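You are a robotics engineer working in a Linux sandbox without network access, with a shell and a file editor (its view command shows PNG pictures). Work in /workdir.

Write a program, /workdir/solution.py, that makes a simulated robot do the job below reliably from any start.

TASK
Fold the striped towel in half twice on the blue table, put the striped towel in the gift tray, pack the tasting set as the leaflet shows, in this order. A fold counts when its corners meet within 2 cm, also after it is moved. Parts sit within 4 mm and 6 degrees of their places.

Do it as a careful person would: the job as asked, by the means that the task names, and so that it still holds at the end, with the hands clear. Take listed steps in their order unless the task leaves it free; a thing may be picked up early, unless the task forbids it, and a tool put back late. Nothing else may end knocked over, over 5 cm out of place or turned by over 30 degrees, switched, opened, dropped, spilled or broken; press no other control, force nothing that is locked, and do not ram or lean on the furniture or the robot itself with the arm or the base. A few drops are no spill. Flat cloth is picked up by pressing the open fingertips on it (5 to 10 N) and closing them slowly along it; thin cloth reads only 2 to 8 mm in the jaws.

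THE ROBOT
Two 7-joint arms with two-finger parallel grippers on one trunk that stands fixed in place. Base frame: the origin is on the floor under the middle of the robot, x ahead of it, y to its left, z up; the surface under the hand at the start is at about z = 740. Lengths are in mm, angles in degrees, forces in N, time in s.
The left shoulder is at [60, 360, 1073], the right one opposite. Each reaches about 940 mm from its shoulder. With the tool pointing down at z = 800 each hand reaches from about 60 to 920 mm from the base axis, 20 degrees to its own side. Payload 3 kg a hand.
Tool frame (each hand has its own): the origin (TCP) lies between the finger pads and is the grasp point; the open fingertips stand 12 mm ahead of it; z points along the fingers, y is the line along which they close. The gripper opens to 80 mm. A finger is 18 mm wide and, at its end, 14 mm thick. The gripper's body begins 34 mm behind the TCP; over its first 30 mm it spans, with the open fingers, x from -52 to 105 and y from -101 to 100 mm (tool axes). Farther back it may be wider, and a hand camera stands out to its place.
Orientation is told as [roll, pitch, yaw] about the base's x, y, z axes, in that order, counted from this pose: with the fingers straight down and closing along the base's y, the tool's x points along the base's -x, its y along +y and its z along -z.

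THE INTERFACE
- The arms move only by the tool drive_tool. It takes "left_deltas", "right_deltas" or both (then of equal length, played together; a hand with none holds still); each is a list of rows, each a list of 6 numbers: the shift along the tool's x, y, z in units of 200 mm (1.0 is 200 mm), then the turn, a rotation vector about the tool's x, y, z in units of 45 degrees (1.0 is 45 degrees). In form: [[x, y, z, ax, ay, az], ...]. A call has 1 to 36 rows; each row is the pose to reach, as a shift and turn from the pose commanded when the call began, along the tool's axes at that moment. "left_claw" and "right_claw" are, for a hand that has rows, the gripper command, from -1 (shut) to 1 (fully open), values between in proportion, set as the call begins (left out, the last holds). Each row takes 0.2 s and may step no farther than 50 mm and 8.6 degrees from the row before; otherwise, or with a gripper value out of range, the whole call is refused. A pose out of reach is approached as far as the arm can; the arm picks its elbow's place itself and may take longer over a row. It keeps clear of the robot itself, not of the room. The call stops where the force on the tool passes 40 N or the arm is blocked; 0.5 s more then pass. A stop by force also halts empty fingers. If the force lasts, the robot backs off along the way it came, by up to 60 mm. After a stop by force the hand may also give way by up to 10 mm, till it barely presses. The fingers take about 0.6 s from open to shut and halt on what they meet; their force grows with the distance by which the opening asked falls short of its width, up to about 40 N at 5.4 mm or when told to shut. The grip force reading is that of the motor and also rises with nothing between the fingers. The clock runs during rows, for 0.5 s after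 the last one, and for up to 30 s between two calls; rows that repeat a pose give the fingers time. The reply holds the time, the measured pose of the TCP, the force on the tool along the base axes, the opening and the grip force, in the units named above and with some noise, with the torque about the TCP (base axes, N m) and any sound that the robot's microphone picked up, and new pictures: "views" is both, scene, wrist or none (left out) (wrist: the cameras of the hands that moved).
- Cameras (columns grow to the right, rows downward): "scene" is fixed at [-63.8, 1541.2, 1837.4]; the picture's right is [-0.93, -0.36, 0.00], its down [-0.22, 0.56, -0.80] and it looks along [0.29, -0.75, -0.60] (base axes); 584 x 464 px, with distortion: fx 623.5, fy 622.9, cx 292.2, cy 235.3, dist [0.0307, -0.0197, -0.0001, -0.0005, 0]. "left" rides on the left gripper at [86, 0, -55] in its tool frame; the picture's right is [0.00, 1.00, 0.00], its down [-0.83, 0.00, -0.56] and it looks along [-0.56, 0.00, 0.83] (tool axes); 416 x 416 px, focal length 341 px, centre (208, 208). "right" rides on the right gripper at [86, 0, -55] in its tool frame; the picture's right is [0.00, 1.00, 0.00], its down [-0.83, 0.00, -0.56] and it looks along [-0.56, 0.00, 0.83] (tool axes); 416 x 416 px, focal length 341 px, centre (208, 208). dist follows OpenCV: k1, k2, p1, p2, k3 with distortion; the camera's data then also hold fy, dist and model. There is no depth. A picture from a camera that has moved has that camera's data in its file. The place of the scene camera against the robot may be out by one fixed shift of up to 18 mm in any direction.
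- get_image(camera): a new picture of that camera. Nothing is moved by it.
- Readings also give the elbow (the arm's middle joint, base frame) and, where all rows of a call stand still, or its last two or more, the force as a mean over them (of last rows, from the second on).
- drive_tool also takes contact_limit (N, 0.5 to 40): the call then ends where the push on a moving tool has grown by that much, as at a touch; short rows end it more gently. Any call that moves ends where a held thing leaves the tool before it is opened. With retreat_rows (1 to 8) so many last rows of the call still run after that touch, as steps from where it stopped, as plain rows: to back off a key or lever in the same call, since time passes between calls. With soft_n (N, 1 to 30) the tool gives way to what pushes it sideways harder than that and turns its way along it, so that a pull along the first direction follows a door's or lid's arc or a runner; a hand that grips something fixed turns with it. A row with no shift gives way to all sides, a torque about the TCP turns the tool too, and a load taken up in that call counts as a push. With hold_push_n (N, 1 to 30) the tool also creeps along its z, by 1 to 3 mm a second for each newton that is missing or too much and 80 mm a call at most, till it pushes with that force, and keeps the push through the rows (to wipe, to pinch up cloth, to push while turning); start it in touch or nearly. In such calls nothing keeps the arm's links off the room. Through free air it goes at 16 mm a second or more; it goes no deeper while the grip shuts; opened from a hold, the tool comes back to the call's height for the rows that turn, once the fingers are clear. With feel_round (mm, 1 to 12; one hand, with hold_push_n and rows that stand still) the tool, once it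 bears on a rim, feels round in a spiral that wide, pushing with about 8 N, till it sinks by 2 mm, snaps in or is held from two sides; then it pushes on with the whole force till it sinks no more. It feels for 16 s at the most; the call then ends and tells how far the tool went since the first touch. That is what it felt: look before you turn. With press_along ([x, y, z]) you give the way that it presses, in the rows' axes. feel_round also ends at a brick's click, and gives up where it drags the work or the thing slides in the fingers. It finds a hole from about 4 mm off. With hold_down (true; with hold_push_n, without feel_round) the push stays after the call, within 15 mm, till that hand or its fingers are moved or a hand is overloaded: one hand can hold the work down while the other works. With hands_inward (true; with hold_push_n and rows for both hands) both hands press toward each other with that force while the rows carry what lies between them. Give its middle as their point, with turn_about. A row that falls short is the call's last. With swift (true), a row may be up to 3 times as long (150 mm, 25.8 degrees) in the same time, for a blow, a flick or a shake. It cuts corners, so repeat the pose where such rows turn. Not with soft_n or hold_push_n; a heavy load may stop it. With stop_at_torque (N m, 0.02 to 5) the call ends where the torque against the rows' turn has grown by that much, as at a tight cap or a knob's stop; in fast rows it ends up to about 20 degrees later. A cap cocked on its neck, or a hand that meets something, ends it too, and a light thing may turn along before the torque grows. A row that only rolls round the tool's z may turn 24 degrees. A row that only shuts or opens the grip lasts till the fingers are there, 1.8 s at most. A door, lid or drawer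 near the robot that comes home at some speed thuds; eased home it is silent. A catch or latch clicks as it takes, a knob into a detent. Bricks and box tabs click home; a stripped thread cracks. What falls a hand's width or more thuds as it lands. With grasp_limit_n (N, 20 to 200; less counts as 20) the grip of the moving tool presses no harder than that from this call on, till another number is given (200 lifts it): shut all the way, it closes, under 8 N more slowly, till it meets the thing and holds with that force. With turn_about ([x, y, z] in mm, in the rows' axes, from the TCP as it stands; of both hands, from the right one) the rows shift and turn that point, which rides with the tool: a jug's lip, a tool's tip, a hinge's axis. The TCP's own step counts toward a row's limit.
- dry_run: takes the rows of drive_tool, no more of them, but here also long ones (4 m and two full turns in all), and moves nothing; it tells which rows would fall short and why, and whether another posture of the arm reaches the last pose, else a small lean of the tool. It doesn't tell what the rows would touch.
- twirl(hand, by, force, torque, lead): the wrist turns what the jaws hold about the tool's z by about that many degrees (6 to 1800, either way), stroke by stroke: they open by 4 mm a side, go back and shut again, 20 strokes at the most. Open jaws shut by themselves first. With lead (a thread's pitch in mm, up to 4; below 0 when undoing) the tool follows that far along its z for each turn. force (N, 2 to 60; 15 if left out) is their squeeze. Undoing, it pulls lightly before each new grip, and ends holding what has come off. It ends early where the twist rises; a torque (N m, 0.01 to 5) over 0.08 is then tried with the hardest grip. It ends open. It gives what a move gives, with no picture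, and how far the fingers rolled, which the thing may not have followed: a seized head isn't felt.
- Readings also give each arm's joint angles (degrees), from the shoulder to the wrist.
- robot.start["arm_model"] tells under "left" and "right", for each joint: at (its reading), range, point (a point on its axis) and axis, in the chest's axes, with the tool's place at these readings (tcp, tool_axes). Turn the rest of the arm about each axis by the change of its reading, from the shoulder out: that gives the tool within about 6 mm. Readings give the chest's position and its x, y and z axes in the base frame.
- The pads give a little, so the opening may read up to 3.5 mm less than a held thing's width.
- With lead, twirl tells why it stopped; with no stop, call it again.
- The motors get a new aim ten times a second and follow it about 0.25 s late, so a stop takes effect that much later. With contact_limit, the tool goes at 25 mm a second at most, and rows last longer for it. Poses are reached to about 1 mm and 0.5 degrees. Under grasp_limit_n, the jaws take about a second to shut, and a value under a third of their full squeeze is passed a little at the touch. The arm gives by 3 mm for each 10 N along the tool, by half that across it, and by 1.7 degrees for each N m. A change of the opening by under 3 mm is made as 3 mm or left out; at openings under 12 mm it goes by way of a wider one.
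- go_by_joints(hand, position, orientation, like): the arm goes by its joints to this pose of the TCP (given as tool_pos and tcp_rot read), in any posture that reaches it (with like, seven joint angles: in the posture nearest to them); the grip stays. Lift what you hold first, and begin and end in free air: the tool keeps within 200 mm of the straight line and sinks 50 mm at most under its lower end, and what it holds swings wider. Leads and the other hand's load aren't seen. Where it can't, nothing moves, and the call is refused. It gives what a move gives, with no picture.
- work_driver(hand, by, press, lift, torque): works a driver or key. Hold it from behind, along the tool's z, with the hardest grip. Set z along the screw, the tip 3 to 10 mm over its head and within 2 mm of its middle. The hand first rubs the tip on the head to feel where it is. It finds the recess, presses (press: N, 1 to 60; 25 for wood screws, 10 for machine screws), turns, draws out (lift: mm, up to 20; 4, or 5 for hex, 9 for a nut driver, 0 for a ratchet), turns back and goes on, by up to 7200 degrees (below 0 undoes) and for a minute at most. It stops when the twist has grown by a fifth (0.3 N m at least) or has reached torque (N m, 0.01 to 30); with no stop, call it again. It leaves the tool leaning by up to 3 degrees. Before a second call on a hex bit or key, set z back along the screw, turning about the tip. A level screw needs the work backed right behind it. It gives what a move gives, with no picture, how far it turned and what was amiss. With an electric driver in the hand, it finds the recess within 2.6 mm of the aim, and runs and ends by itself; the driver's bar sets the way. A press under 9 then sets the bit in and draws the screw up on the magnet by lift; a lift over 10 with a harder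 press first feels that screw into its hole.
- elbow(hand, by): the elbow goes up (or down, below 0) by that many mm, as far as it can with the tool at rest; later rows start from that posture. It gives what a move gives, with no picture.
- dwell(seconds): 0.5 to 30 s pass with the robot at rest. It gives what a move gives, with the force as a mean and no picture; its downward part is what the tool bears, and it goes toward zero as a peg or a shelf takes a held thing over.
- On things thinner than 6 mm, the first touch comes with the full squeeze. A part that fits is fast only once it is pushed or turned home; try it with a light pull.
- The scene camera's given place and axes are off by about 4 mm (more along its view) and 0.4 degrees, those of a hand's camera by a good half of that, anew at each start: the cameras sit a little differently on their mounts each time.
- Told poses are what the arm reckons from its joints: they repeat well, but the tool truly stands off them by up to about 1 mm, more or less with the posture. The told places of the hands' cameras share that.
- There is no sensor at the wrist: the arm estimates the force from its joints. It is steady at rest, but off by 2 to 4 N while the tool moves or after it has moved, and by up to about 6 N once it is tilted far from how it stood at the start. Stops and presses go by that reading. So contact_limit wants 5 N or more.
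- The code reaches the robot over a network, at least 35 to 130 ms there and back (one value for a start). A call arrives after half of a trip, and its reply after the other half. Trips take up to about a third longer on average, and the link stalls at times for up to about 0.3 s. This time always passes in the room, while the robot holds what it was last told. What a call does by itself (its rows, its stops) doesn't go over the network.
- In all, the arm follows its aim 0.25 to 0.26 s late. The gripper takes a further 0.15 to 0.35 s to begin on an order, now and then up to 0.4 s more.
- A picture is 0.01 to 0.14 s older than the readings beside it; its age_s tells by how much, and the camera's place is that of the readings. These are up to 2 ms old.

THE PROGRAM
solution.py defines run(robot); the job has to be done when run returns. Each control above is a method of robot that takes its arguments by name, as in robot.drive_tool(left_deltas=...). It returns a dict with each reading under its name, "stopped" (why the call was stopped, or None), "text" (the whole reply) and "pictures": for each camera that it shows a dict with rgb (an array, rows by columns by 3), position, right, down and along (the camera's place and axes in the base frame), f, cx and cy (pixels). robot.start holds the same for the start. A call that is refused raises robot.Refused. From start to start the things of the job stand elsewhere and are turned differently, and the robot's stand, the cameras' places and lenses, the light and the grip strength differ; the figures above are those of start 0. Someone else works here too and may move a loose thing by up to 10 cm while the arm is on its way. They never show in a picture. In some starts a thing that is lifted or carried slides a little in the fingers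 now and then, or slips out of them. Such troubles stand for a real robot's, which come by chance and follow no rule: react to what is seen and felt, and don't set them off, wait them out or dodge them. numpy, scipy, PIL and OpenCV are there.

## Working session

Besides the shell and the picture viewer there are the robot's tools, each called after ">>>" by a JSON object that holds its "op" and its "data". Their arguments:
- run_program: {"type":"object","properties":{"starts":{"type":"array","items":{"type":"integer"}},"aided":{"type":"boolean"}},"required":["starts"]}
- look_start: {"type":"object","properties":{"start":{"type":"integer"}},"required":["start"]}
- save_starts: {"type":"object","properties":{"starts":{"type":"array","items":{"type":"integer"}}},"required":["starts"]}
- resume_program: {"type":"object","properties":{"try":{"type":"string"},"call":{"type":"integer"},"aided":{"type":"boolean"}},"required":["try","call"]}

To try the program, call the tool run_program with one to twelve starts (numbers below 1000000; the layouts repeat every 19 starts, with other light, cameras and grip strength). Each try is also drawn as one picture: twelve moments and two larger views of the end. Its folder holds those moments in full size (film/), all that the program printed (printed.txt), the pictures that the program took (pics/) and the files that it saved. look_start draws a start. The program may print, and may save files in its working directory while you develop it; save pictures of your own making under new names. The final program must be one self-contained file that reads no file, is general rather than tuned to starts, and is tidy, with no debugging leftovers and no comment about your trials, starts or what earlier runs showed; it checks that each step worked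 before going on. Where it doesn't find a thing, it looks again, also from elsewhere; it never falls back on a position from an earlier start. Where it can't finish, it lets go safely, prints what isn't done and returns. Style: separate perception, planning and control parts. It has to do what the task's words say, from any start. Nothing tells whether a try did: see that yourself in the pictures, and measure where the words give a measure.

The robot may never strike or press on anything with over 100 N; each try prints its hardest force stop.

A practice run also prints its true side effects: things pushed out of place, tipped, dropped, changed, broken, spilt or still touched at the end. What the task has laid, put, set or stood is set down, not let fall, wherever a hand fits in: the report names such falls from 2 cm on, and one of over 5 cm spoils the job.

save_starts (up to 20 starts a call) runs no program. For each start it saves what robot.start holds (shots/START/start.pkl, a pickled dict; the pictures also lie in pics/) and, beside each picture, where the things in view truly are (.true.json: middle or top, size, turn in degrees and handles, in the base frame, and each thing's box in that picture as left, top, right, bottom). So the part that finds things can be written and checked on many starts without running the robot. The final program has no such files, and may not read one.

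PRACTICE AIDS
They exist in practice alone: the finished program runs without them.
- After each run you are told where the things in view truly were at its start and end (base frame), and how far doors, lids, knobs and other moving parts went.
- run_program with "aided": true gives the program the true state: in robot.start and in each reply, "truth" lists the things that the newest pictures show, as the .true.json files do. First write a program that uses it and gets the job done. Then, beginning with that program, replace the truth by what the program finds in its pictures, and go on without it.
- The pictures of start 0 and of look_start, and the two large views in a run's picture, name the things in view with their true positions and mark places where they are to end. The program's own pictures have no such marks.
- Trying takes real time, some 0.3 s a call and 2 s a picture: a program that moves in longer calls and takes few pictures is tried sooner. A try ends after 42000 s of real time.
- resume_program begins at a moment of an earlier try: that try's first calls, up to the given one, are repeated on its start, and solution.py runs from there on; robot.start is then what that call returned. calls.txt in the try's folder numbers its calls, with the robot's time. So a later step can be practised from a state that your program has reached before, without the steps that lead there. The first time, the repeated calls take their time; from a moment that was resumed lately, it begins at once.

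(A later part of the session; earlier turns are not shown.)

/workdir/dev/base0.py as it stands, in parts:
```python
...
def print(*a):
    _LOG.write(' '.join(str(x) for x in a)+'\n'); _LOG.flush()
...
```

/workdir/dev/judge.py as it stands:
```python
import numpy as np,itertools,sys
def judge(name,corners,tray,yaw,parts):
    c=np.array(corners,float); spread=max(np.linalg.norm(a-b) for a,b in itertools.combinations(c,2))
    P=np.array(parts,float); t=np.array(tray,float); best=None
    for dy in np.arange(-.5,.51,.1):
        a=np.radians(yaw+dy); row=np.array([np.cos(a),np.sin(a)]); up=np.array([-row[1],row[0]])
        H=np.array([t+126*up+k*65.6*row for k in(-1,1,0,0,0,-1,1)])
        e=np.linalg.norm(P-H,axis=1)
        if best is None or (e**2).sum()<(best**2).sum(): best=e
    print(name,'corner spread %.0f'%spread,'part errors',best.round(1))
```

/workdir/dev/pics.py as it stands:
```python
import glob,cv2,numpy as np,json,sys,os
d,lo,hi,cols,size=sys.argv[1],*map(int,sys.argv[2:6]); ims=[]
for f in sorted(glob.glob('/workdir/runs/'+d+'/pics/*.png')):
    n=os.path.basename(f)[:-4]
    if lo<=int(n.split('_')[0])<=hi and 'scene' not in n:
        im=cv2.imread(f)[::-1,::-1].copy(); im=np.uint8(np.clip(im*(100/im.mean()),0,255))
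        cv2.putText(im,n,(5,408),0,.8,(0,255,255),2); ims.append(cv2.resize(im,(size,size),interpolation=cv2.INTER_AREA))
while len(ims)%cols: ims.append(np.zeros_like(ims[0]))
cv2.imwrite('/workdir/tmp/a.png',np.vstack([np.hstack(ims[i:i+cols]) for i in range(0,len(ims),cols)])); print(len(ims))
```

```bash
cd /workdir; python3 dev/pics.py 067_start627490 11 95 6 280; cat runs/067_start627490/printed.txt; awk '{d=$2-p; p=$2; printf "%s:%.1f ",$1,d}' runs/067_start627490/calls.txt | cut -c1-3200
```

```text
24
Trying again: the red caddy is not where it should be.
Trying again: stopped in row 25 (right hand): the held thing left the tool.
Trying again: the red lid has slipped out.
1:3.0 2:1.5 3:3.0 4:0.8 5:3.7 6:0.8 7:14.4 8:0.8 9:1.4 10:0.7 11:1.4 12:2.0 13:1.7 14:2.0 15:0.8 16:2.8 17:1.1 18:1.0 19:3.6 20:0.7 21:1.6 22:0.8 23:1.8 24:1.1 25:3.0 26:1.0 27:2.2 28:0.8 29:13.1 30:0.7 31:1.3 32:0.7 33:1.1 34:1.9 35:1.8 36:3.2 37:0.7 38:3.0 39:1.2 40:1.0 41:3.6 42:1.3 43:3.3 44:0.8 45:1.2 46:0.8 47:0.9 48:1.8 49:1.5 50:1.5 51:0.7 52:3.9 53:1.3 54:1.0 55:3.4 56:0.8 57:1.2 58:0.7 59:1.0 60:1.5 61:1.6 62:3.0 63:0.8 64:4.0 65:1.1 66:1.2 67:5.1 68:0.7 69:1.3 70:0.7 71:1.0 72:1.2 73:1.5 74:4.2 75:0.8 76:4.5 77:1.2 78:1.1 79:3.4 80:0.8 81:1.9 82:1.2 83:2.4 84:3.0 85:1.1 86:2.0 87:2.2 88:3.3 89:1.3 90:1.6 91:2.9 92:5.6 93:4.9 94:1.4 95:2.2 96:1.7 97:2.5 98:0.8 99:2.0 100:1.5 101:3.3 102:1.0 103:1.6 104:2.5 105:1.2 106:2.6 107:0.8 108:1.8 109:1.0 110:3.1 111:2.0 112:1.4 113:2.6 114:2.4 115:2.6 116:2.7 117:2.8 118:2.4 119:0.8 120:1.6 121:1.1 122:3.4 123:1.4 124:3.9 125:0.8 126:4.1 127:1.5 128:3.2 129:1.2 130:1.5 131:3.5 132:7.7 133:0.8 134:0.8 135:2.1 136:1.2 137:6.0 138:0.7 139:4.4 140:0.8 141:1.1 142:0.8 143:0.9 144:2.0 145:1.5 146:2.2 147:0.8 148:2.8 149:1.4 150:1.0 151:3.8 152:5.0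 153:0.7 154:1.7 155:0.8 156:0.9 157:2.0 158:1.5 159:5.6 160:1.8 161:1.5 162:1.2 163:2.6 164:0.7 165:3.8 166:0.8 167:17.0 168:0.8 169:1.1 170:0.8 171:1.0 172:2.0 173:1.5 174:5.8 175:0.8 176:1.4 177:0.7 178:2.7 179:1.1 180:1.0 181:1.4 182:0.7 183:4.8 184:0.7 185:1.2 186:0.8 187:1.0 188:1.9 189:1.6 190:2.7 191:0.7 192:2.9 193:1.0 194:1.0 195:3.7 196:7.7 197:1.0 198:0.7 199:1.2 200:0.7 201:1.0 202:1.9 203:1.8 204:6.4 205:0.7 206:1.4 207:0.8 208:2.7 209:1.0 210:0.9 211:2.2 212:0.8 213:5.0 214:0.8 215:1.1 216:0.7 217:1.0 218:1.8 219:1.5 220:1.9 221:0.8 222:2.8 223:1.1 224:1.0 225:4.1 226:5.2 227:0.7 228:1.2 229:0.7 230:1.0 231:1.8 232:1.5 233:6.9 234:0.7 235:2.2 236:0.8 237:2.7 238:1.2 239:0.9 240:1.4 241:0.8 242:4.6 243:0.8 244:1.1 245:0.8 246:0.9 247:1.6 248:1.6 249:2.0 250:0.8 251:2.7 252:1.2 253:1.1 254:4.1 255:7.0 256:0.8 257:1.3 258:0.7 259:0.9 260:1.6 261:1.6 262:7.9 263:1.0 264:0.8 265:1.4 266:0.7 267:2.5 268:1.1 269:1.0 270:2.7 271:2.2 272:2.2 273:2.1 274:1.0 275:1.8 276:0.8 277:4.2 278:0.7 279:1.1 280:0.8 281:0.9 282:1.6 283:1.6 284:2.7 285:0.5 286:1.7 287:1.4 288:1.2 289:1.3 290:1.1 291:2.8 292:0.8 293:3.6 294:0.8 295:9.7 296:1.7 297:4.7 298:4.8 299:0.7 300:1.2 301:0.7 302:0.9 303:1.6 304:1.5 305:5.5 306:0.8 307:1.5 308:0.8 309:2.5 310:1.1 311:1.0 312:1.2 313:2.3 314:2.2 315:2.2 316:0.9 317:2.1 318:0.8 319:4.8 320:0.8 321:1.1 322:0.8 323:0.9 324:1.2 325:1.6 326:2.4 327:0.7 328:3.0 329:1.1 330:1.0 331:4.0 332:5.2 333:0.8 334:1.1 335:0.8 336:0.9 337:1.4 338:1.8 339:6.6 340:0.7 341:1.4 342:0.8 343:4.2 344:1.1 345:1.0 346:1.5 347:0.7 348:6.3 349:0.7 350:1.2 351:0.7 352:0.9 353:1.4 354:2.0 355:1.7 356:0.8 357:3.8 358:1.1 359:1.0 360:5.2 361:7.4 362:0.8 363:1.1 364:0.8 365:0.9 366:1.4 367:2.1 368:7.4 369:0.8 370:2.2 371:0.7 372:1.9 373:0.9 374:1.0 375:1.4 376:0.7 377:4.2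 378:0.8 379:1.4 380:2.2 
```

```bash
cd /workdir; cmp solution.py tmp/final_067.py && python3 - <<'EOF'
import random
random.seed(777)
out=[19*random.randrange(2000,52000)+L for L in (0,2,7,8,11,13,16,10,15,1,4,17)]
print(out,[s%19 for s in out])
EOF
```

```text
[323551, 593144, 592845, 496972, 754615, 373990, 456567, 707513, 974772, 87762, 592956, 869761] [0, 2, 7, 8, 11, 13, 16, 10, 15, 1, 4, 17]
```

>>> {"op": "run_program", "data": {"starts": [323551,593144,592845,496972,754615,373990,456567,707513,974772,87762,592956,869761]}}

```text
start 323551: the program ran to its end; ended at 563 s after 285 calls; force stops 0; side effects: none; picture: runs/068_start323551/film.png
truly, at the start (base frame, mm): striped towel middle [460.0, 10.0, 741.0], its own corners [[311.0, 206.0, 741.0], [313.0, -188.0, 742.0], [610.0, -187.0, 741.0], [608.0, 208.0, 741.0]], 98% lying open; blue table top [590.0, 10.0, 740.0], turned -90.0 degrees; gift tray top [540.0, -321.0, 745.0], turned 102.0 degrees; gift tray middle [506.0, -328.0, 752.0], turned 102.0 degrees; tea caddy middle [565.0, 345.0, 772.0], turned -120.0 degrees; tea caddy middle [402.0, 289.0, 772.0], turned -98.0 degrees; tasting cup middle [651.0, 464.0, 765.0], turned -124.0 degrees; cup infuser middle [612.0, 256.0, 760.0], turned 102.0 degrees; cup lid middle [485.0, 499.0, 752.0], turned 132.0 degrees; caddy lid middle [407.0, 363.0, 749.0], turned -93.0 degrees; caddy lid middle [309.0, 261.0, 749.0], turned -114.0 degrees; leaflet middle [809.0, 57.0, 873.0], turned -92.0 degrees; samples carton middle [825.0, -430.0, 805.0], turned -93.0 degrees
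truly, at the end (base frame, mm): striped towel middle [537.0, -321.0, 749.0], its own corners [[432.0, -262.0, 749.0], [434.0, -268.0, 753.0], [431.0, -265.0, 746.0], [430.0, -264.0, 748.0]], 26% lying open; gift tray top [541.0, -321.0, 745.0], turned 102.0 degrees; gift tray middle [508.0, -328.0, 752.0], turned 102.0 degrees; tea caddy middle [399.0, -419.0, 777.0], turned 74.0 degrees; tea caddy middle [372.0, -290.0, 777.0], turned -73.0 degrees; tasting cup middle [387.0, -355.0, 770.0], turned -134.0 degrees; cup infuser middle [387.0, -355.0, 781.0], turned 115.0 degrees; cup lid middle [388.0, -353.0, 807.0], turned 108.0 degrees; caddy lid middle [399.0, -419.0, 803.0], turned 77.0 degrees; caddy lid middle [372.0, -290.0, 803.0], turned -114.0 degrees; gummed tape dispenser feed button middle [588.0, 855.0, 885.0], slid to -0.0 (shut 0.0, open 4.0)
truly, parts that move: gummed tape dispenser feed button slides from 0 (shut) to 4 (open) mm: -0 at the start, -0 to -0 on the way, -0 at the end

start 593144: the program ran to its end; ended at 615 s after 309 calls; force stops 0; side effects: none; picture: runs/068_start593144/film.png
truly, at the start (base frame, mm): striped towel middle [543.0, 77.0, 741.0], its own corners [[394.0, 273.0, 741.0], [397.0, -121.0, 742.0], [693.0, -119.0, 741.0], [690.0, 275.0, 741.0]], 98% lying open; blue table top [690.0, 60.0, 740.0], turned -90.0 degrees; gift tray top [589.0, -308.0, 745.0], turned 82.0 degrees; gift tray middle [555.0, -304.0, 752.0], turned 82.0 degrees; tea caddy middle [617.0, 555.0, 772.0], turned 28.0 degrees; tea caddy middle [761.0, 228.0, 772.0], turned 46.0 degrees; tasting cup middle [635.0, 384.0, 765.0], turned 33.0 degrees; cup infuser middle [739.0, 389.0, 760.0], turned -13.0 degrees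; cup lid middle [530.0, 530.0, 752.0], turned -148.0 degrees; caddy lid middle [540.0, 430.0, 749.0], turned -70.0 degrees; caddy lid middle [517.0, 330.0, 749.0], turned -98.0 degrees; leaflet middle [921.0, 46.0, 873.0], turned -89.0 degrees; samples carton middle [925.0, -380.0, 805.0], turned -93.0 degrees
truly, at the end (base frame, mm): striped towel middle [586.0, -300.0, 749.0], its own corners [[511.0, -204.0, 749.0], [510.0, -211.0, 752.0], [512.0, -207.0, 746.0], [511.0, -206.0, 748.0]], 26% lying open; gift tray top [590.0, -309.0, 745.0], turned 82.0 degrees; gift tray middle [556.0, -304.0, 752.0], turned 82.0 degrees; tea caddy middle [424.0, -351.0, 777.0], turned 18.0 degrees; tea caddy middle [440.0, -221.0, 777.0], turned -57.0 degrees; tasting cup middle [431.0, -287.0, 770.0], turned 26.0 degrees; cup infuser middle [432.0, -287.0, 781.0], turned -20.0 degrees; cup lid middle [433.0, -286.0, 807.0], turned -180.0 degrees; caddy lid middle [424.0, -351.0, 803.0], turned 97.0 degrees; caddy lid middle [440.0, -221.0, 803.0], turned -173.0 degrees
Trying again: stopped in row 4 (left hand): the held thing left the tool.
Trying again: stopped in row 12 (left hand): the held thing left the tool.

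start 592845: the program ran to its end; ended at 756 s after 350 calls; force stops 0; side effects: none; picture: runs/068_start592845/film.png
truly, at the start (base frame, mm): striped towel middle [510.0, -40.0, 741.0], its own corners [[361.0, 156.0, 741.0], [363.0, -238.0, 742.0], [660.0, -237.0, 741.0], [658.0, 158.0, 741.0]], 98% lying open; blue table top [640.0, -40.0, 740.0], turned -90.0 degrees; gift tray top [487.0, -448.0, 745.0], turned -3.0 degrees; gift tray middle [489.0, -414.0, 752.0], turned -3.0 degrees; tea caddy middle [756.0, 239.0, 772.0], turned 131.0 degrees; tea caddy middle [406.0, 446.0, 772.0], turned 97.0 degrees; tasting cup middle [369.0, 287.0, 765.0], turned -177.0 degrees; cup infuser middle [614.0, 254.0, 760.0], turned 91.0 degrees; cup lid middle [839.0, 297.0, 752.0], turned -2.0 degrees; caddy lid middle [505.0, 350.0, 749.0], turned -94.0 degrees; caddy lid middle [455.0, 198.0, 749.0], turned -71.0 degrees; samples carton middle [875.0, -480.0, 805.0], turned -93.0 degrees; leaflet middle [857.0, -82.0, 873.0], turned -86.0 degrees
truly, at the end (base frame, mm): striped towel middle [487.0, -446.0, 749.0], its own corners [[571.0, -359.0, 748.0], [564.0, -360.0, 753.0], [567.0, -356.0, 746.0], [569.0, -357.0, 748.0]], 26% lying open; blue table top [640.0, -40.0, 740.0], turned -90.0 degrees; gift tray top [489.0, -448.0, 745.0], turned -4.0 degrees; gift tray middle [491.0, -414.0, 752.0], turned -4.0 degrees; tea caddy middle [434.0, -284.0, 777.0], turned 75.0 degrees; tea caddy middle [566.0, -291.0, 777.0], turned -32.0 degrees; tasting cup middle [499.0, -288.0, 770.0], turned -163.0 degrees; cup infuser middle [498.0, -287.0, 781.0], turned 43.0 degrees; cup lid middle [499.0, -287.0, 807.0], turned -84.0 degrees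; caddy lid middle [434.0, -284.0, 803.0], turned 167.0 degrees; caddy lid middle [566.0, -291.0, 803.0], turned -153.0 degrees; gummed tape dispenser feed button middle [638.0, 805.0, 885.0], slid to -0.0 (shut 0.0, open 4.0)
truly, parts that move: gummed tape dispenser feed button slides from 0 (shut) to 4 (open) mm: -0 at the start, -0 to -0 on the way, -0 at the end
Trying again: stopped in row 5 (right hand): the held thing left the tool.
Trying again: stopped in row 5 (right hand): the held thing left the tool.

start 496972: the program ran to its end; ended at 576 s after 301 calls; force stops 0; side effects: none; picture: runs/068_start496972/film.png
truly, at the start (base frame, mm): striped towel middle [477.0, 18.0, 741.0], its own corners [[335.0, 219.0, 741.0], [324.0, -175.0, 742.0], [620.0, -184.0, 741.0], [632.0, 211.0, 741.0]], 100% lying open; blue table top [640.0, 10.0, 740.0], turned -90.0 degrees; gift tray top [589.0, -349.0, 745.0], turned 161.0 degrees; gift tray middle [578.0, -381.0, 752.0], turned 161.0 degrees; tea caddy middle [467.0, 522.0, 772.0], turned -82.0 degrees; tea caddy middle [739.0, 451.0, 772.0], turned 6.0 degrees; tasting cup middle [534.0, 423.0, 765.0], turned 84.0 degrees; cup infuser middle [724.0, 305.0, 760.0], turned 120.0 degrees; cup lid middle [366.0, 265.0, 752.0], turned -17.0 degrees; caddy lid middle [410.0, 359.0, 749.0], turned -104.0 degrees; caddy lid middle [563.0, 264.0, 749.0], turned -72.0 degrees
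truly, at the end (base frame, mm): striped towel middle [592.0, -351.0, 749.0], its own corners [[490.0, -415.0, 749.0], [497.0, -417.0, 752.0], [491.0, -417.0, 746.0], [491.0, -417.0, 748.0]], 25% lying open; blue table top [640.0, 10.0, 740.0], turned -90.0 degrees; gift tray top [589.0, -349.0, 745.0], turned 161.0 degrees; gift tray middle [578.0, -381.0, 752.0], turned 161.0 degrees; tea caddy middle [599.0, -522.0, 777.0], turned 141.0 degrees; tea caddy middle [475.0, -479.0, 777.0], turned -102.0 degrees; tasting cup middle [537.0, -500.0, 770.0], turned -33.0 degrees; cup infuser middle [537.0, -500.0, 781.0], turned 27.0 degrees; cup lid middle [537.0, -500.0, 807.0], turned -133.0 degrees; caddy lid middle [599.0, -522.0, 803.0], turned 133.0 degrees; caddy lid middle [475.0, -479.0, 803.0], turned -166.0 degrees
truly, parts that move: gummed tape dispenser feed button slides from 0 (shut) to 4 (open) mm: -0 at the start, -0 to -0 on the way, -0 at the end
Trying again: stopped in row 9 (right hand): the held thing left the tool.

start 754615: the program ran to its end; ended at 428 s after 211 calls; force stops 0; side effects: none; picture: runs/068_start754615/film.png
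truly, at the start (base frame, mm): striped towel middle [450.0, 78.0, 741.0], its own corners [[311.0, 282.0, 741.0], [293.0, -112.0, 742.0], [589.0, -126.0, 741.0], [608.0, 268.0, 741.0]], 99% lying open; blue table top [590.0, 60.0, 740.0], turned -90.0 degrees; gift tray top [465.0, -369.0, 745.0], turned 44.0 degrees; gift tray middle [441.0, -345.0, 752.0], turned 44.0 degrees; tea caddy middle [546.0, 452.0, 772.0], turned 1.0 degrees; tea caddy middle [662.0, 378.0, 772.0], turned 50.0 degrees; tasting cup middle [488.0, 353.0, 765.0], turned -84.0 degrees; cup infuser middle [306.0, 402.0, 760.0], turned -2.0 degrees; cup lid middle [645.0, 553.0, 752.0], turned 75.0 degrees; caddy lid middle [389.0, 412.0, 749.0], turned -80.0 degrees; caddy lid middle [394.0, 333.0, 749.0], turned -91.0 degrees; leaflet middle [797.0, 105.0, 873.0], turned -84.0 degrees; samples carton middle [825.0, -380.0, 805.0], turned -93.0 degrees
truly, at the end (base frame, mm): striped towel middle [468.0, -368.0, 748.0], its own corners [[472.0, -247.0, 749.0], [466.0, -252.0, 752.0], [470.0, -248.0, 746.0], [471.0, -247.0, 748.0]], 26% lying open; blue table top [590.0, 60.0, 740.0], turned -90.0 degrees; gift tray top [465.0, -370.0, 745.0], turned 44.0 degrees; gift tray middle [441.0, -345.0, 752.0], turned 44.0 degrees; tea caddy middle [306.0, -300.0, 777.0], turned -69.0 degrees; tea caddy middle [399.0, -208.0, 777.0], turned -30.0 degrees; tasting cup middle [353.0, -254.0, 770.0], turned 162.0 degrees; cup infuser middle [353.0, -254.0, 781.0], turned -95.0 degrees; cup lid middle [352.0, -255.0, 807.0], turned -58.0 degrees; caddy lid middle [306.0, -300.0, 803.0], turned -19.0 degrees; caddy lid middle [399.0, -208.0, 803.0], turned 164.0 degrees
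truly, parts that move: gummed tape dispenser feed button slides from 0 (shut) to 4 (open) mm: -0 at the start, -0 to -0 on the way, -0 at the end; gummed tape dispenser power switch turns from 0 (shut) to 70 (open) degrees: 70 at the start, 70 to 70 on the way, 70 at the end

start 373990: the program ran to its end; ended at 645 s after 320 calls; force stops 0; side effects: none; picture: runs/068_start373990/film.png
truly, at the start (base frame, mm): striped towel middle [568.0, -116.0, 741.0], its own corners [[406.0, 70.0, 741.0], [435.0, -323.0, 742.0], [731.0, -302.0, 741.0], [703.0, 91.0, 741.0]], 100% lying open; blue table top [740.0, -140.0, 740.0], turned -90.0 degrees; gift tray top [648.0, -535.0, 745.0], turned -111.0 degrees; gift tray middle [680.0, -547.0, 752.0], turned -111.0 degrees; tea caddy middle [592.0, 201.0, 772.0], turned -10.0 degrees; tea caddy middle [754.0, 178.0, 772.0], turned -64.0 degrees; tasting cup middle [800.0, -34.0, 765.0], turned -99.0 degrees; cup infuser middle [726.0, 319.0, 760.0], turned -164.0 degrees; cup lid middle [571.0, 332.0, 752.0], turned 77.0 degrees; caddy lid middle [479.0, 208.0, 749.0], turned -81.0 degrees; caddy lid middle [513.0, 123.0, 749.0], turned -99.0 degrees
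truly, at the end (base frame, mm): striped towel middle [644.0, -541.0, 749.0], its own corners [[582.0, -436.0, 749.0], [580.0, -445.0, 752.0], [582.0, -438.0, 746.0], [582.0, -438.0, 748.0]], 26% lying open; blue table top [740.0, -140.0, 740.0], turned -90.0 degrees; gift tray top [651.0, -535.0, 745.0], turned -111.0 degrees; gift tray middle [682.0, -548.0, 752.0], turned -111.0 degrees; tea caddy middle [826.0, -532.0, 777.0], turned -70.0 degrees; tea caddy middle [777.0, -654.0, 777.0], turned 123.0 degrees; tasting cup middle [800.0, -594.0, 770.0], turned -165.0 degrees; cup infuser middle [801.0, -595.0, 781.0], turned 137.0 degrees; cup lid middle [801.0, -594.0, 807.0], turned 3.0 degrees; caddy lid middle [826.0, -532.0, 803.0], turned -154.0 degrees; caddy lid middle [777.0, -654.0, 803.0], turned 128.0 degrees; gummed tape dispenser feed button middle [739.0, 705.0, 885.0], slid to -0.0 (shut 0.0, open 4.0)
truly, parts that move: gummed tape dispenser feed button slides from 0 (shut) to 4 (open) mm: -0 at the start, -0 to -0 on the way, -0 at the end

start 456567: the program ran to its end; ended at 558 s after 285 calls; force stops 0; side effects: none; picture: runs/068_start456567/film.png
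truly, at the start (base frame, mm): striped towel middle [438.0, -27.0, 741.0], its own corners [[288.0, 169.0, 741.0], [292.0, -225.0, 742.0], [589.0, -223.0, 741.0], [585.0, 172.0, 741.0]], 100% lying open; blue table top [590.0, -40.0, 740.0], turned -90.0 degrees; gift tray top [476.0, -427.0, 745.0], turned -79.0 degrees; gift tray middle [509.0, -420.0, 752.0], turned -79.0 degrees; tea caddy middle [664.0, 404.0, 772.0], turned -32.0 degrees; tea caddy middle [489.0, 216.0, 772.0], turned -43.0 degrees; tasting cup middle [673.0, 236.0, 765.0], turned -51.0 degrees; cup infuser middle [528.0, 385.0, 760.0], turned 48.0 degrees; cup lid middle [404.0, 392.0, 752.0], turned -111.0 degrees; caddy lid middle [462.0, 305.0, 749.0], turned -88.0 degrees; caddy lid middle [342.0, 279.0, 749.0], turned -124.0 degrees; samples carton middle [825.0, -480.0, 805.0], turned -93.0 degrees; leaflet middle [819.0, -40.0, 873.0], turned -90.0 degrees
truly, at the end (base frame, mm): striped towel middle [466.0, -430.0, 749.0], its own corners [[359.0, -373.0, 748.0], [360.0, -382.0, 752.0], [359.0, -375.0, 746.0], [358.0, -376.0, 747.0]], 25% lying open; gift tray top [476.0, -427.0, 745.0], turned -79.0 degrees; gift tray middle [509.0, -420.0, 752.0], turned -79.0 degrees; tea caddy middle [619.0, -331.0, 777.0], turned -20.0 degrees; tea caddy middle [646.0, -460.0, 777.0], turned -141.0 degrees; tasting cup middle [632.0, -396.0, 770.0], turned -10.0 degrees; cup infuser middle [632.0, -397.0, 781.0], turned 70.0 degrees; cup lid middle [632.0, -397.0, 807.0], turned -111.0 degrees; caddy lid middle [619.0, -331.0, 803.0], turned -78.0 degrees; caddy lid middle [646.0, -460.0, 803.0], turned -97.0 degrees; gummed tape dispenser feed button middle [588.0, 805.0, 885.0], slid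 to -0.0 (shut 0.0, open 4.0)
truly, parts that move: gummed tape dispenser feed button slides from 0 (shut) to 4 (open) mm: -0 at the start, -0 to -0 on the way, -0 at the end

start 707513: the program ran to its end; ended at 555 s after 288 calls; force stops 0; side effects: none; picture: runs/068_start707513/film.png
truly, at the start (base frame, mm): striped towel middle [593.0, 26.0, 741.0], its own corners [[461.0, 234.0, 741.0], [430.0, -159.0, 742.0], [726.0, -183.0, 741.0], [757.0, 211.0, 741.0]], 100% lying open; gift tray top [576.0, -384.0, 745.0], turned -63.0 degrees; gift tray middle [607.0, -369.0, 752.0], turned -63.0 degrees; tea caddy middle [883.0, 359.0, 772.0], turned 12.0 degrees; tea caddy middle [644.0, 496.0, 772.0], turned 168.0 degrees; tasting cup middle [769.0, 434.0, 765.0], turned 79.0 degrees; cup infuser middle [404.0, 291.0, 760.0], turned 53.0 degrees; cup lid middle [418.0, 462.0, 752.0], turned -25.0 degrees; caddy lid middle [620.0, 375.0, 749.0], turned -79.0 degrees; caddy lid middle [523.0, 284.0, 749.0], turned -108.0 degrees; leaflet middle [901.0, 35.0, 873.0], turned -89.0 degrees
truly, at the end (base frame, mm): striped towel middle [570.0, -396.0, 749.0], its own corners [[450.0, -382.0, 749.0], [455.0, -390.0, 751.0], [449.0, -383.0, 746.0], [450.0, -382.0, 748.0]], 26% lying open; blue table top [690.0, 10.0, 740.0], turned -90.0 degrees; gift tray top [577.0, -384.0, 745.0], turned -63.0 degrees; gift tray middle [607.0, -369.0, 752.0], turned -63.0 degrees; tea caddy middle [688.0, -253.0, 777.0], turned -125.0 degrees; tea caddy middle [749.0, -369.0, 777.0], turned 48.0 degrees; tasting cup middle [718.0, -310.0, 770.0], turned -69.0 degrees; cup infuser middle [719.0, -310.0, 781.0], turned -98.0 degrees; cup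 lid middle [718.0, -311.0, 807.0], turned 156.0 degrees; caddy lid middle [688.0, -253.0, 803.0], turned -46.0 degrees; caddy lid middle [749.0, -369.0, 803.0], turned 148.0 degrees

start 974772: the program ran to its end; ended at 1048 s after 473 calls; force stops 0; side effects: none; picture: runs/068_start974772/film.png
truly, at the start (base frame, mm): striped towel middle [456.0, -152.0, 741.0], its own corners [[308.0, 45.0, 741.0], [308.0, -349.0, 742.0], [605.0, -350.0, 741.0], [605.0, 45.0, 741.0]], 100% lying open; blue table top [590.0, -140.0, 740.0], turned -90.0 degrees; gift tray top [448.0, -540.0, 745.0], turned -79.0 degrees; gift tray middle [481.0, -534.0, 752.0], turned -79.0 degrees; tea caddy middle [497.0, 151.0, 772.0], turned -3.0 degrees; tea caddy middle [291.0, 104.0, 772.0], turned -24.0 degrees; tasting cup middle [584.0, 169.0, 765.0], turned 28.0 degrees; cup infuser middle [653.0, -71.0, 760.0], turned -9.0 degrees; caddy lid middle [405.0, 247.0, 749.0], turned -86.0 degrees; caddy lid middle [380.0, 122.0, 749.0], turned -94.0 degrees
truly, at the end (base frame, mm): striped towel middle [457.0, -542.0, 749.0], its own corners [[352.0, -478.0, 749.0], [354.0, -485.0, 752.0], [355.0, -481.0, 746.0], [355.0, -480.0, 748.0]], 25% lying open; blue table top [590.0, -140.0, 740.0], turned -90.0 degrees; gift tray top [451.0, -542.0, 745.0], turned -79.0 degrees; gift tray middle [484.0, -536.0, 752.0], turned -79.0 degrees; tea caddy middle [597.0, -449.0, 777.0], turned -118.0 degrees; tea caddy middle [622.0, -578.0, 777.0], turned -143.0 degrees; tasting cup middle [608.0, -513.0, 770.0], turned -116.0 degrees; cup infuser middle [608.0, -514.0, 781.0], turned 168.0 degrees; cup lid middle [608.0, -515.0, 807.0], turned -89.0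 degrees; caddy lid middle [597.0, -449.0, 803.0], turned 91.0 degrees; caddy lid middle [622.0, -578.0, 803.0], turned 112.0 degrees; gummed tape dispenser power switch middle [588.0, 790.0, 900.0], turned to 70.0 degrees (shut 0.0, open 70.0)
truly, parts that move: gummed tape dispenser power switch turns from 0 (shut) to 70 (open) degrees: 70 at the start, 70 to 70 on the way, 70 at the end
Trying again: stopped in row 5 (left hand): the held thing left the tool.
Trying again: the green caddy is not where it should be.
Trying again: stopped in row 6 (left hand): the held thing left the tool.
Trying again: stopped in row 30 (right hand): the held thing left the tool.

start 87762: the program ran to its end; ended at 668 s after 347 calls; force stops 0; side effects: none; picture: runs/068_start87762/film.png
truly, at the start (base frame, mm): striped towel middle [460.0, -140.0, 741.0], its own corners [[311.0, 56.0, 741.0], [313.0, -338.0, 742.0], [610.0, -337.0, 741.0], [608.0, 58.0, 741.0]], 98% lying open; blue table top [590.0, -140.0, 740.0], turned -90.0 degrees; gift tray top [569.0, -482.0, 745.0], turned 96.0 degrees; gift tray middle [535.0, -485.0, 752.0], turned 96.0 degrees; tea caddy middle [594.0, 139.0, 772.0], turned -131.0 degrees; tea caddy middle [678.0, 169.0, 772.0], turned 79.0 degrees; tasting cup middle [502.0, 146.0, 765.0], turned 145.0 degrees; cup infuser middle [336.0, 120.0, 760.0], turned 87.0 degrees; cup lid middle [479.0, 307.0, 752.0], turned 155.0 degrees; caddy lid middle [410.0, 215.0, 749.0], turned -90.0 degrees; caddy lid middle [417.0, 137.0, 749.0], turned -88.0 degrees; leaflet middle [814.0, -119.0, 873.0], turned -91.0 degrees
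truly, at the end (base frame, mm): striped towel middle [553.0, -478.0, 749.0], its own corners [[451.0, -413.0, 749.0], [452.0, -423.0, 752.0], [452.0, -414.0, 746.0], [451.0, -413.0, 748.0]], 25% lying open; blue table top [590.0, -140.0, 740.0], turned -90.0 degrees; gift tray top [569.0, -482.0, 745.0], turned 96.0 degrees; gift tray middle [535.0, -485.0, 752.0], turned 96.0 degrees; tea caddy middle [417.0, -564.0, 777.0], turned -96.0 degrees; tea caddy middle [404.0, -433.0, 777.0], turned 106.0 degrees; tasting cup middle [410.0, -498.0, 770.0], turned 2.0 degrees; cup infuser middle [410.0, -497.0, 781.0], turned -41.0 degrees; cup lid middle [410.0, -498.0, 807.0], turned -19.0 degrees; caddy lid middle [417.0, -564.0, 803.0], turned -77.0 degrees; caddy lid middle [404.0, -433.0, 803.0], turned 105.0 degrees; gummed tape dispenser feed button middle [589.0, 705.0, 885.0], slid to -0.0 (shut 0.0, open 4.0)
truly, parts that move: gummed tape dispenser feed button slides from 0 (shut) to 4 (open) mm: -0 at the start, -0 to -0 on the way, -0 at the end; gummed tape dispenser power switch turns from 0 (shut) to 70 (open) degrees: 70 at the start, 70 to 70 on the way, 70 at the end

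start 592956: the program ran to its end; ended at 596 s after 322 calls; force stops 0; side effects: none; picture: runs/068_start592956/film.png
truly, at the start (base frame, mm): striped towel middle [505.0, -68.0, 741.0], its own corners [[346.0, 121.0, 741.0], [368.0, -273.0, 742.0], [664.0, -257.0, 741.0], [643.0, 136.0, 744.0]], 100% lying open; blue table top [690.0, -90.0, 740.0], turned -90.0 degrees; gift tray top [621.0, -470.0, 745.0], turned 68.0 degrees; gift tray middle [590.0, -457.0, 752.0], turned 68.0 degrees; tea caddy middle [648.0, 158.0, 772.0], turned -125.0 degrees; tea caddy middle [740.0, 321.0, 772.0], turned 109.0 degrees; tasting cup middle [838.0, 192.0, 765.0], turned 115.0 degrees; cup infuser middle [656.0, 290.0, 760.0], turned -70.0 degrees; cup lid middle [568.0, 438.0, 752.0], turned -112.0 degrees; caddy lid middle [508.0, 283.0, 749.0], turned -110.0 degrees; caddy lid middle [521.0, 174.0, 749.0], turned -105.0 degrees
truly, at the end (base frame, mm): striped towel middle [626.0, -469.0, 749.0], its own corners [[577.0, -357.0, 749.0], [569.0, -370.0, 753.0], [574.0, -361.0, 746.0], [573.0, -364.0, 748.0]], 26% lying open; gift tray top [622.0, -470.0, 745.0], turned 68.0 degrees; gift tray middle [590.0, -457.0, 752.0], turned 68.0 degrees; tea caddy middle [450.0, -469.0, 777.0], turned -126.0 degrees; tea caddy middle [499.0, -350.0, 777.0], turned 91.0 degrees; tasting cup middle [475.0, -409.0, 770.0], turned 127.0 degrees; cup infuser middle [476.0, -409.0, 781.0], turned -85.0 degrees; cup lid middle [477.0, -409.0, 807.0], turned -147.0 degrees; caddy lid middle [450.0, -469.0, 803.0], turned -130.0 degrees; caddy lid middle [499.0, -350.0, 803.0], turned -110.0 degrees

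start 869761: the program ran to its end; ended at 749 s after 380 calls; force stops 0; side effects: none; picture: runs/068_start869761/film.png
truly, at the start (base frame, mm): striped towel middle [528.0, -140.0, 741.0], its own corners [[369.0, 49.0, 741.0], [392.0, -345.0, 742.0], [688.0, -329.0, 741.0], [666.0, 65.0, 741.0]], 100% lying open; blue table top [690.0, -140.0, 740.0], turned -90.0 degrees; gift tray top [569.0, -503.0, 745.0], turned -114.0 degrees; gift tray middle [600.0, -517.0, 752.0], turned -114.0 degrees; tea caddy middle [598.0, 351.0, 772.0], turned -150.0 degrees; tea caddy middle [470.0, 386.0, 772.0], turned -53.0 degrees; tasting cup middle [759.0, 47.0, 765.0], turned 15.0 degrees; cup infuser middle [427.0, 136.0, 760.0], turned -53.0 degrees; cup lid middle [712.0, 153.0, 752.0], turned 21.0 degrees; caddy lid middle [399.0, 273.0, 749.0], turned -107.0 degrees; caddy lid middle [523.0, 136.0, 749.0], turned -77.0 degrees
truly, at the end (base frame, mm): striped towel middle [561.0, -504.0, 749.0], its own corners [[503.0, -397.0, 749.0], [500.0, -406.0, 752.0], [503.0, -398.0, 746.0], [503.0, -398.0, 748.0]], 26% lying open; blue table top [690.0, -140.0, 740.0], turned -90.0 degrees; gift tray top [569.0, -503.0, 745.0], turned -114.0 degrees; gift tray middle [600.0, -517.0, 752.0], turned -114.0 degrees; tea caddy middle [741.0, -509.0, 777.0], turned 134.0 degrees; tea caddy middle [687.0, -628.0, 777.0], turned -91.0 degrees; tasting cup middle [715.0, -569.0, 770.0], turned 25.0 degrees; cup infuser middle [715.0, -569.0, 781.0], turned -58.0 degrees; cup lid middle [716.0, -568.0, 807.0], turned 27.0 degrees; caddy lid middle [741.0, -509.0, 803.0], turned -177.0 degrees; caddy lid middle [687.0, -628.0, 803.0], turned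 -78.0 degrees
Trying again: stopped in row 4 (left hand): the held thing left the tool.
```

```bash
cd /workdir; cat > /tmp/j.py <<'EOF'
exec(open('/workdir/dev/judge.py').read())
D='''885249 465 -405 749 468 -417 752 466 -406 746 465 -407 748 535 -485 96 416 -564 403 -433 411 -497 412 -497 412 -498 416 -564 403 -433
862357 573 -354 749 565 -368 753 570 -359 746 568 -362 748 590 -457 68 448 -470 499 -348 474 -409 474 -409 474 -409 448 -470 499 -348
318958 522 -308 749 514 -311 752 517 -308 746 518 -308 748 457 -379 13 365 -270 494 -244 430 -255 430 -254 430 -253 365 -270 494 -244
484677 685 -351 749 678 -352 752 683 -352 746 684 -352 748 611 -476 175 668 -608 535 -598 600 -601 601 -601 602 -601 668 -608 535 -598
270550 434 -303 749 434 -310 753 436 -303 746 437 -302 748 573 -365 -87 695 -292 703 -423 699 -358 700 -358 699 -357 695 -292 703 -423
860847 557 -284 749 550 -285 752 553 -285 746 555 -284 748 493 -419 -178 563 -541 432 -547 496 -545 497 -545 497 -545 563 -541 432 -547
627490 342 -480 749 344 -486 753 344 -482 746 343 -482 748 482 -534 -79 594 -445 619 -576 606 -510 606 -510 606 -511 594 -445 619 -576
274016 505 -402 749 502 -409 751 505 -405 746 505 -404 748 602 -517 -114 745 -508 691 -628 716 -570 715 -570 716 -569 745 -508 691 -628
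885285 579 -244 748 583 -253 752 580 -247 746 579 -247 748 660 -305 108 561 -406 521 -282 542 -346 541 -345 541 -344 561 -406 521 -282
829721 455 -379 749 460 -384 752 457 -381 746 458 -380 747 608 -368 -63 691 -253 752 -370 720 -310 720 -310 720 -309 691 -253 752 -370
741250 452 -416 749 451 -424 752 454 -418 746 455 -418 748 567 -515 -107 709 -489 669 -615 688 -553 689 -553 689 -552 709 -489 669 -615
189879 538 -309 749 528 -309 752 533 -308 746 535 -308 748 461 -442 -177 533 -565 402 -572 467 -568 466 -568 467 -568 533 -565 402 -572
323551 432 -262 749 434 -268 753 431 -265 746 430 -264 748 508 -328 102 399 -419 372 -290 387 -355 387 -355 388 -353 399 -419 372 -290
593144 511 -204 749 510 -211 752 512 -207 746 511 -206 748 556 -304 82 424 -351 440 -221 431 -287 432 -287 433 -286 424 -351 440 -221
592845 571 -359 748 564 -360 753 567 -356 746 569 -357 748 491 -414 -4 434 -284 566 -291 499 -288 498 -287 499 -287 434 -284 566 -291
496972 490 -415 749 497 -417 752 491 -417 746 491 -417 748 578 -381 161 599 -522 475 -479 537 -500 537 -500 537 -500 599 -522 475 -479
754615 472 -247 749 466 -252 752 470 -248 746 471 -247 748 441 -345 44 306 -300 399 -208 353 -254 353 -254 352 -255 306 -300 399 -208
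373990 582 -436 749 580 -445 752 582 -438 746 582 -438 748 682 -548 -111 826 -532 777 -654 800 -594 801 -595 801 -594 826 -532 777 -654
456567 359 -373 748 360 -382 752 359 -375 746 358 -376 747 509 -420 -79 619 -331 646 -460 632 -396 632 -397 632 -397 619 -331 646 -460
707513 450 -382 749 455 -390 751 449 -383 746 450 -382 748 607 -369 -63 688 -253 749 -369 718 -310 719 -310 718 -311 688 -253 749 -369
974772 352 -478 749 354 -485 752 355 -481 746 355 -480 748 484 -536 -79 597 -449 622 -578 608 -513 608 -514 608 -515 597 -449 622 -578
87762 451 -413 749 452 -423 752 452 -414 746 451 -413 748 535 -485 96 417 -564 404 -433 410 -498 410 -497 410 -498 417 -564 404 -433
592956 577 -357 749 569 -370 753 574 -361 746 573 -364 748 590 -457 68 450 -469 499 -350 475 -409 476 -409 477 -409 450 -469 499 -350
869761 503 -397 749 500 -406 752 503 -398 746 503 -398 748 600 -517 -114 741 -509 687 -628 715 -569 715 -569 716 -568 741 -509 687 -628'''
for l in D.split('\n'):
    v=np.array(l.split(),float); judge(int(v[0]),v[1:13].reshape(4,3),v[13:15],v[15],v[16:].reshape(7,2))
EOF
python3 /tmp/j.py; echo; cat runs/06[78]_start*/printed.txt | sed 's/row [0-9]* ([a-z]* hand)/row/' | sort | uniq -c; grep -l "left the tool\|slipped out" runs/06[78]_start*/printed.txt | wc -l; python3 - <<'EOF'
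import glob,cv2,numpy as np
ims=[]
for s in (323551, 593144, 592845, 496972, 754615, 373990, 456567, 707513, 974772, 87762, 592956, 869761):
    f=sorted(glob.glob(f'/workdir/runs/068_start{s}/pics/*t.png'))[-1]
    im=cv2.imread(f)[::-1,::-1].copy(); im=np.uint8(np.clip(im*(90/im.mean()),0,255)); cv2.putText(im,str(s),(5,408),0,.8,(0,255,255),2); ims.append(cv2.resize(im,(340,340),interpolation=cv2.INTER_AREA))
cv2.imwrite('/workdir/tmp/a.png',np.vstack([np.hstack(ims[i:i+4]) for i in range(0,12,4)]))
EOF
```

```text
885249 corner spread 13 part errors [0.9 0.3 1.6 2.5 2.3 0.9 0.3]
862357 corner spread 17 part errors [0.8 0.4 0.5 0.5 0.5 0.8 0.4]
318958 corner spread 9 part errors [0.7 2.2 1.  2.  3.  0.7 2.2]
484677 corner spread 8 part errors [1.9 1.7 1.3 0.6 1.1 1.9 1.7]
270550 corner spread 10 part errors [0.1 0.3 0.5 1.3 0.6 0.1 0.3]
860847 corner spread 8 part errors [1.6 0.3 1.4 0.4 0.4 1.6 0.3]
627490 corner spread 8 part errors [1.2 1.4 0.6 0.6 0.4 1.2 1.4]
274016 corner spread 8 part errors [1.4 1.1 1.6 2.4 1.  1.4 1.1]
885285 corner spread 11 part errors [0.8 1.3 2.2 0.8 0.8 0.8 1.3]
829721 corner spread 8 part errors [0.8 2.1 0.8 0.8 1.8 0.8 2.1]
741250 corner spread 9 part errors [2.3 0.9 1.1 1.8 1.6 2.3 0.9]
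189879 corner spread 10 part errors [0.5 1.  0.2 1.2 0.2 0.5 1. ]
323551 corner spread 8 part errors [0.4 1.1 2.2 2.2 3.5 0.4 1.1]
593144 corner spread 8 part errors [2.  0.6 0.6 0.9 1.8 2.  0.6]
592845 corner spread 9 part errors [0.3 2.1 0.3 1.7 1.3 0.3 2.1]
496972 corner spread 8 part errors [0.5 0.2 0.1 0.1 0.1 0.5 0.2]
754615 corner spread 8 part errors [0.6 1.4 0.8 0.8 1.  0.6 1.4]
373990 corner spread 10 part errors [2.8 1.2 0.8 2.2 1.6 2.8 1.2]
456567 corner spread 10 part errors [1.1 0.7 0.7 1.4 1.4 1.1 0.7]
707513 corner spread 10 part errors [0.6 0.1 1.1 0.9 0.8 0.6 0.1]
974772 corner spread 8 part errors [1.2 2.2 0.1 1.  2.  1.2 2.2]
87762 corner spread 11 part errors [0.7 1.2 0.4 1.2 0.4 0.7 1.2]
592956 corner spread 16 part errors [1.6 1.8 1.4 2.4 3.4 1.6 1.8]
869761 corner spread 10 part errors [0.8 1.1 0.2 0.2 1.4 0.8 1.1]

      1 Trying again: stopped in row: the force on the tool passed its limit at 40 N (the readings are from after the stop).
     18 Trying again: stopped in row: the held thing left the tool.
      1 Trying again: the cup is not where it should be.
      1 Trying again: the cup lid is not where it should be.
      1 Trying again: the fingers met something at the green lid.
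      1 Trying again: the green caddy is not where it should be.
      2 Trying again: the red caddy is not where it should be.
      1 Trying again: the red lid has slipped out.
11
```

View /workdir/tmp/a.png

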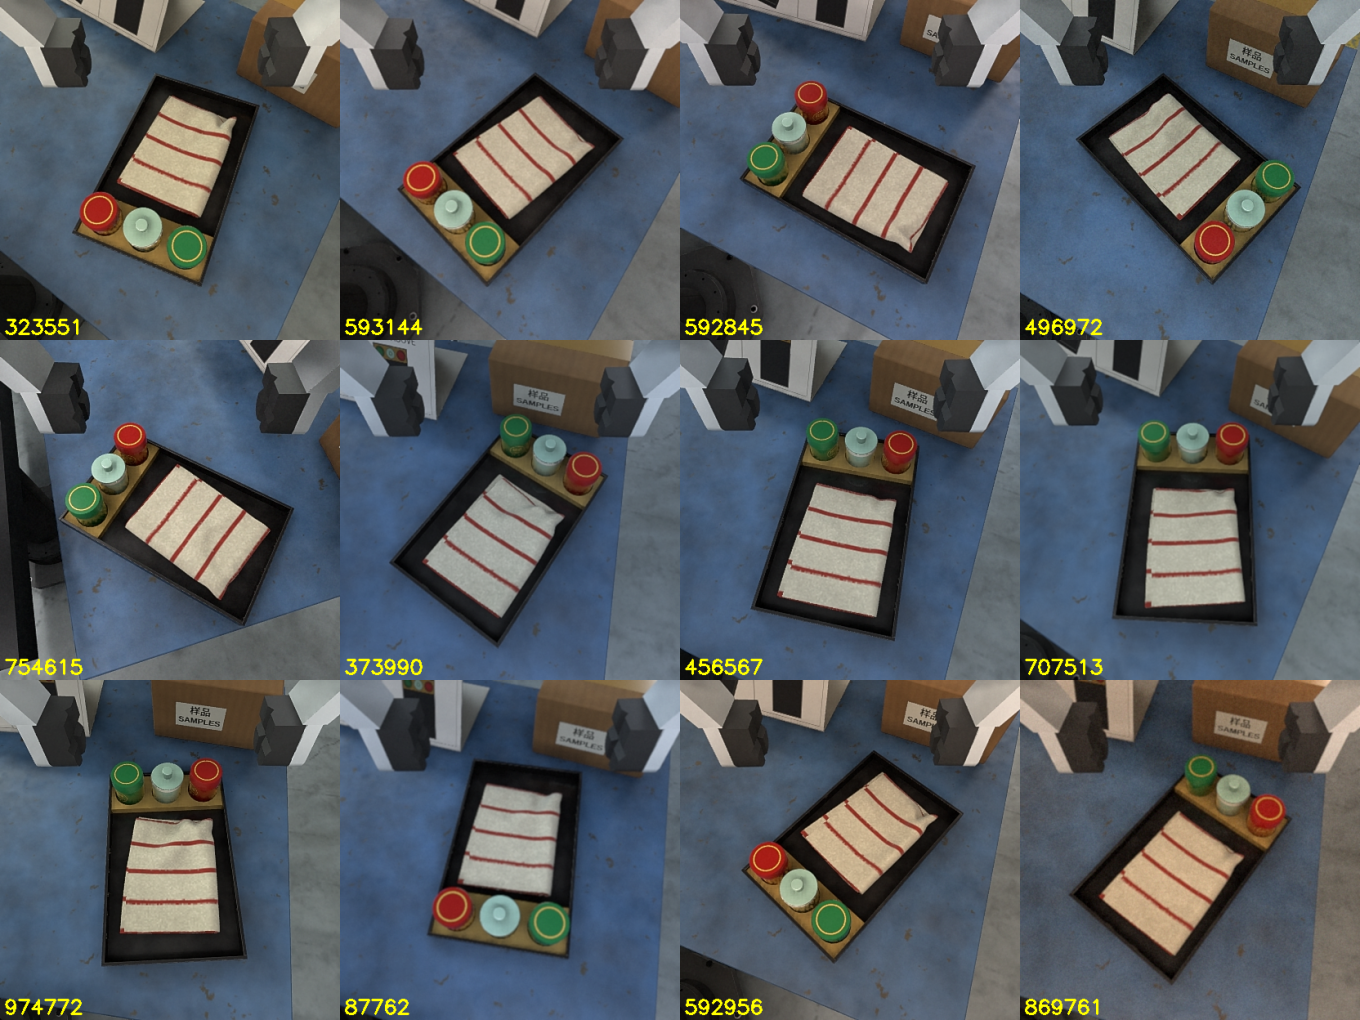

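```bash
cd /workdir; cmp solution.py tmp/final_067.py && cmp solution.py runs/068_start869761/solution.py && echo "final file = tried file"; grep -n "open(\|pickle\|truth\|TODO\|debug\|start [0-9]\|imwrite\|print(" solution.py; awk '{ if (length($0)>m) m=length($0) } END {print "longest line", m}' solution.py; python3 - <<'EOF'
import re,ast
s=open('/workdir/solution.py').read(); t=ast.parse(s)
names=[n.name for n in ast.walk(t) if isinstance(n,(ast.FunctionDef,ast.ClassDef))]+[x.id for n in t.body if isinstance(n,ast.Assign) for tg in n.targets for x in ast.walk(tg) if isinstance(x,ast.Name)]
print('unused:',[n for n in set(names) if len(re.findall(r'\b'+n+r'\b',s))<2 and n!='run'])
EOF
python3 dev/pics.py 067_start274016 0 1 1 100 >/dev/null; ls runs/067_start274016/pics | grep png | tr '\n' ' '
```

```text
final file = tried file
1742:                print(f"Trying again: {trouble}.")
1885:                print(f"Trying again: {trouble}.")
1900:                print(f"Trying again: {trouble}.")
1935:        print(f"Stopped: {trouble}. Not done: {', '.join(what for what, _ in steps)}.")
longest line 131
unused: []
000_left.png 000_right.png 000_scene.png 002_left.png 002_right.png 005_left.png 005_right.png 007_left.png 007_right.png 011_left.png 013_left.png 020_left.png 026_left.png 029_left.png 035_left.png 041_left.png 044_left.png 050_left.png 056_left.png 059_left.png 065_left.png 072_left.png 072_right.png 094_left.png 094_right.png 105_left.png 105_right.png 120_left.png 120_right.png 127_left.png 127_right.png 143_right.png 146_left.png 148_left.png 153_left.png 160_right.png 163_right.png 168_right.png 176_right.png 178_left.png 180_left.png 186_left.png 193_right.png 195_right.png 200_right.png 208_right.png 210_left.png 212_left.png 218_left.png 224_right.png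 226_right.png 232_right.png 239_right.png 242_left.png 244_left.png 249_left.png 256_right.png 258_right.png 266_left.png 268_left.png 272_right.png 274_right.png 279_right.png 292_right.png 294_left.png 296_left.png 301_left.png 308_right.png 310_right.png 322_right.png 324_right.png 326_right.png 328_right.png 334_right.png 346_right.png 349_left.png 351_left.png 356_left.png 362_right.png 364_right.png 370_right.png 378_right.png 381_left.png 383_left.png 388_left.png 394_right.png 396_right.png 402_right.png 409_right.png 411_right.png 
```

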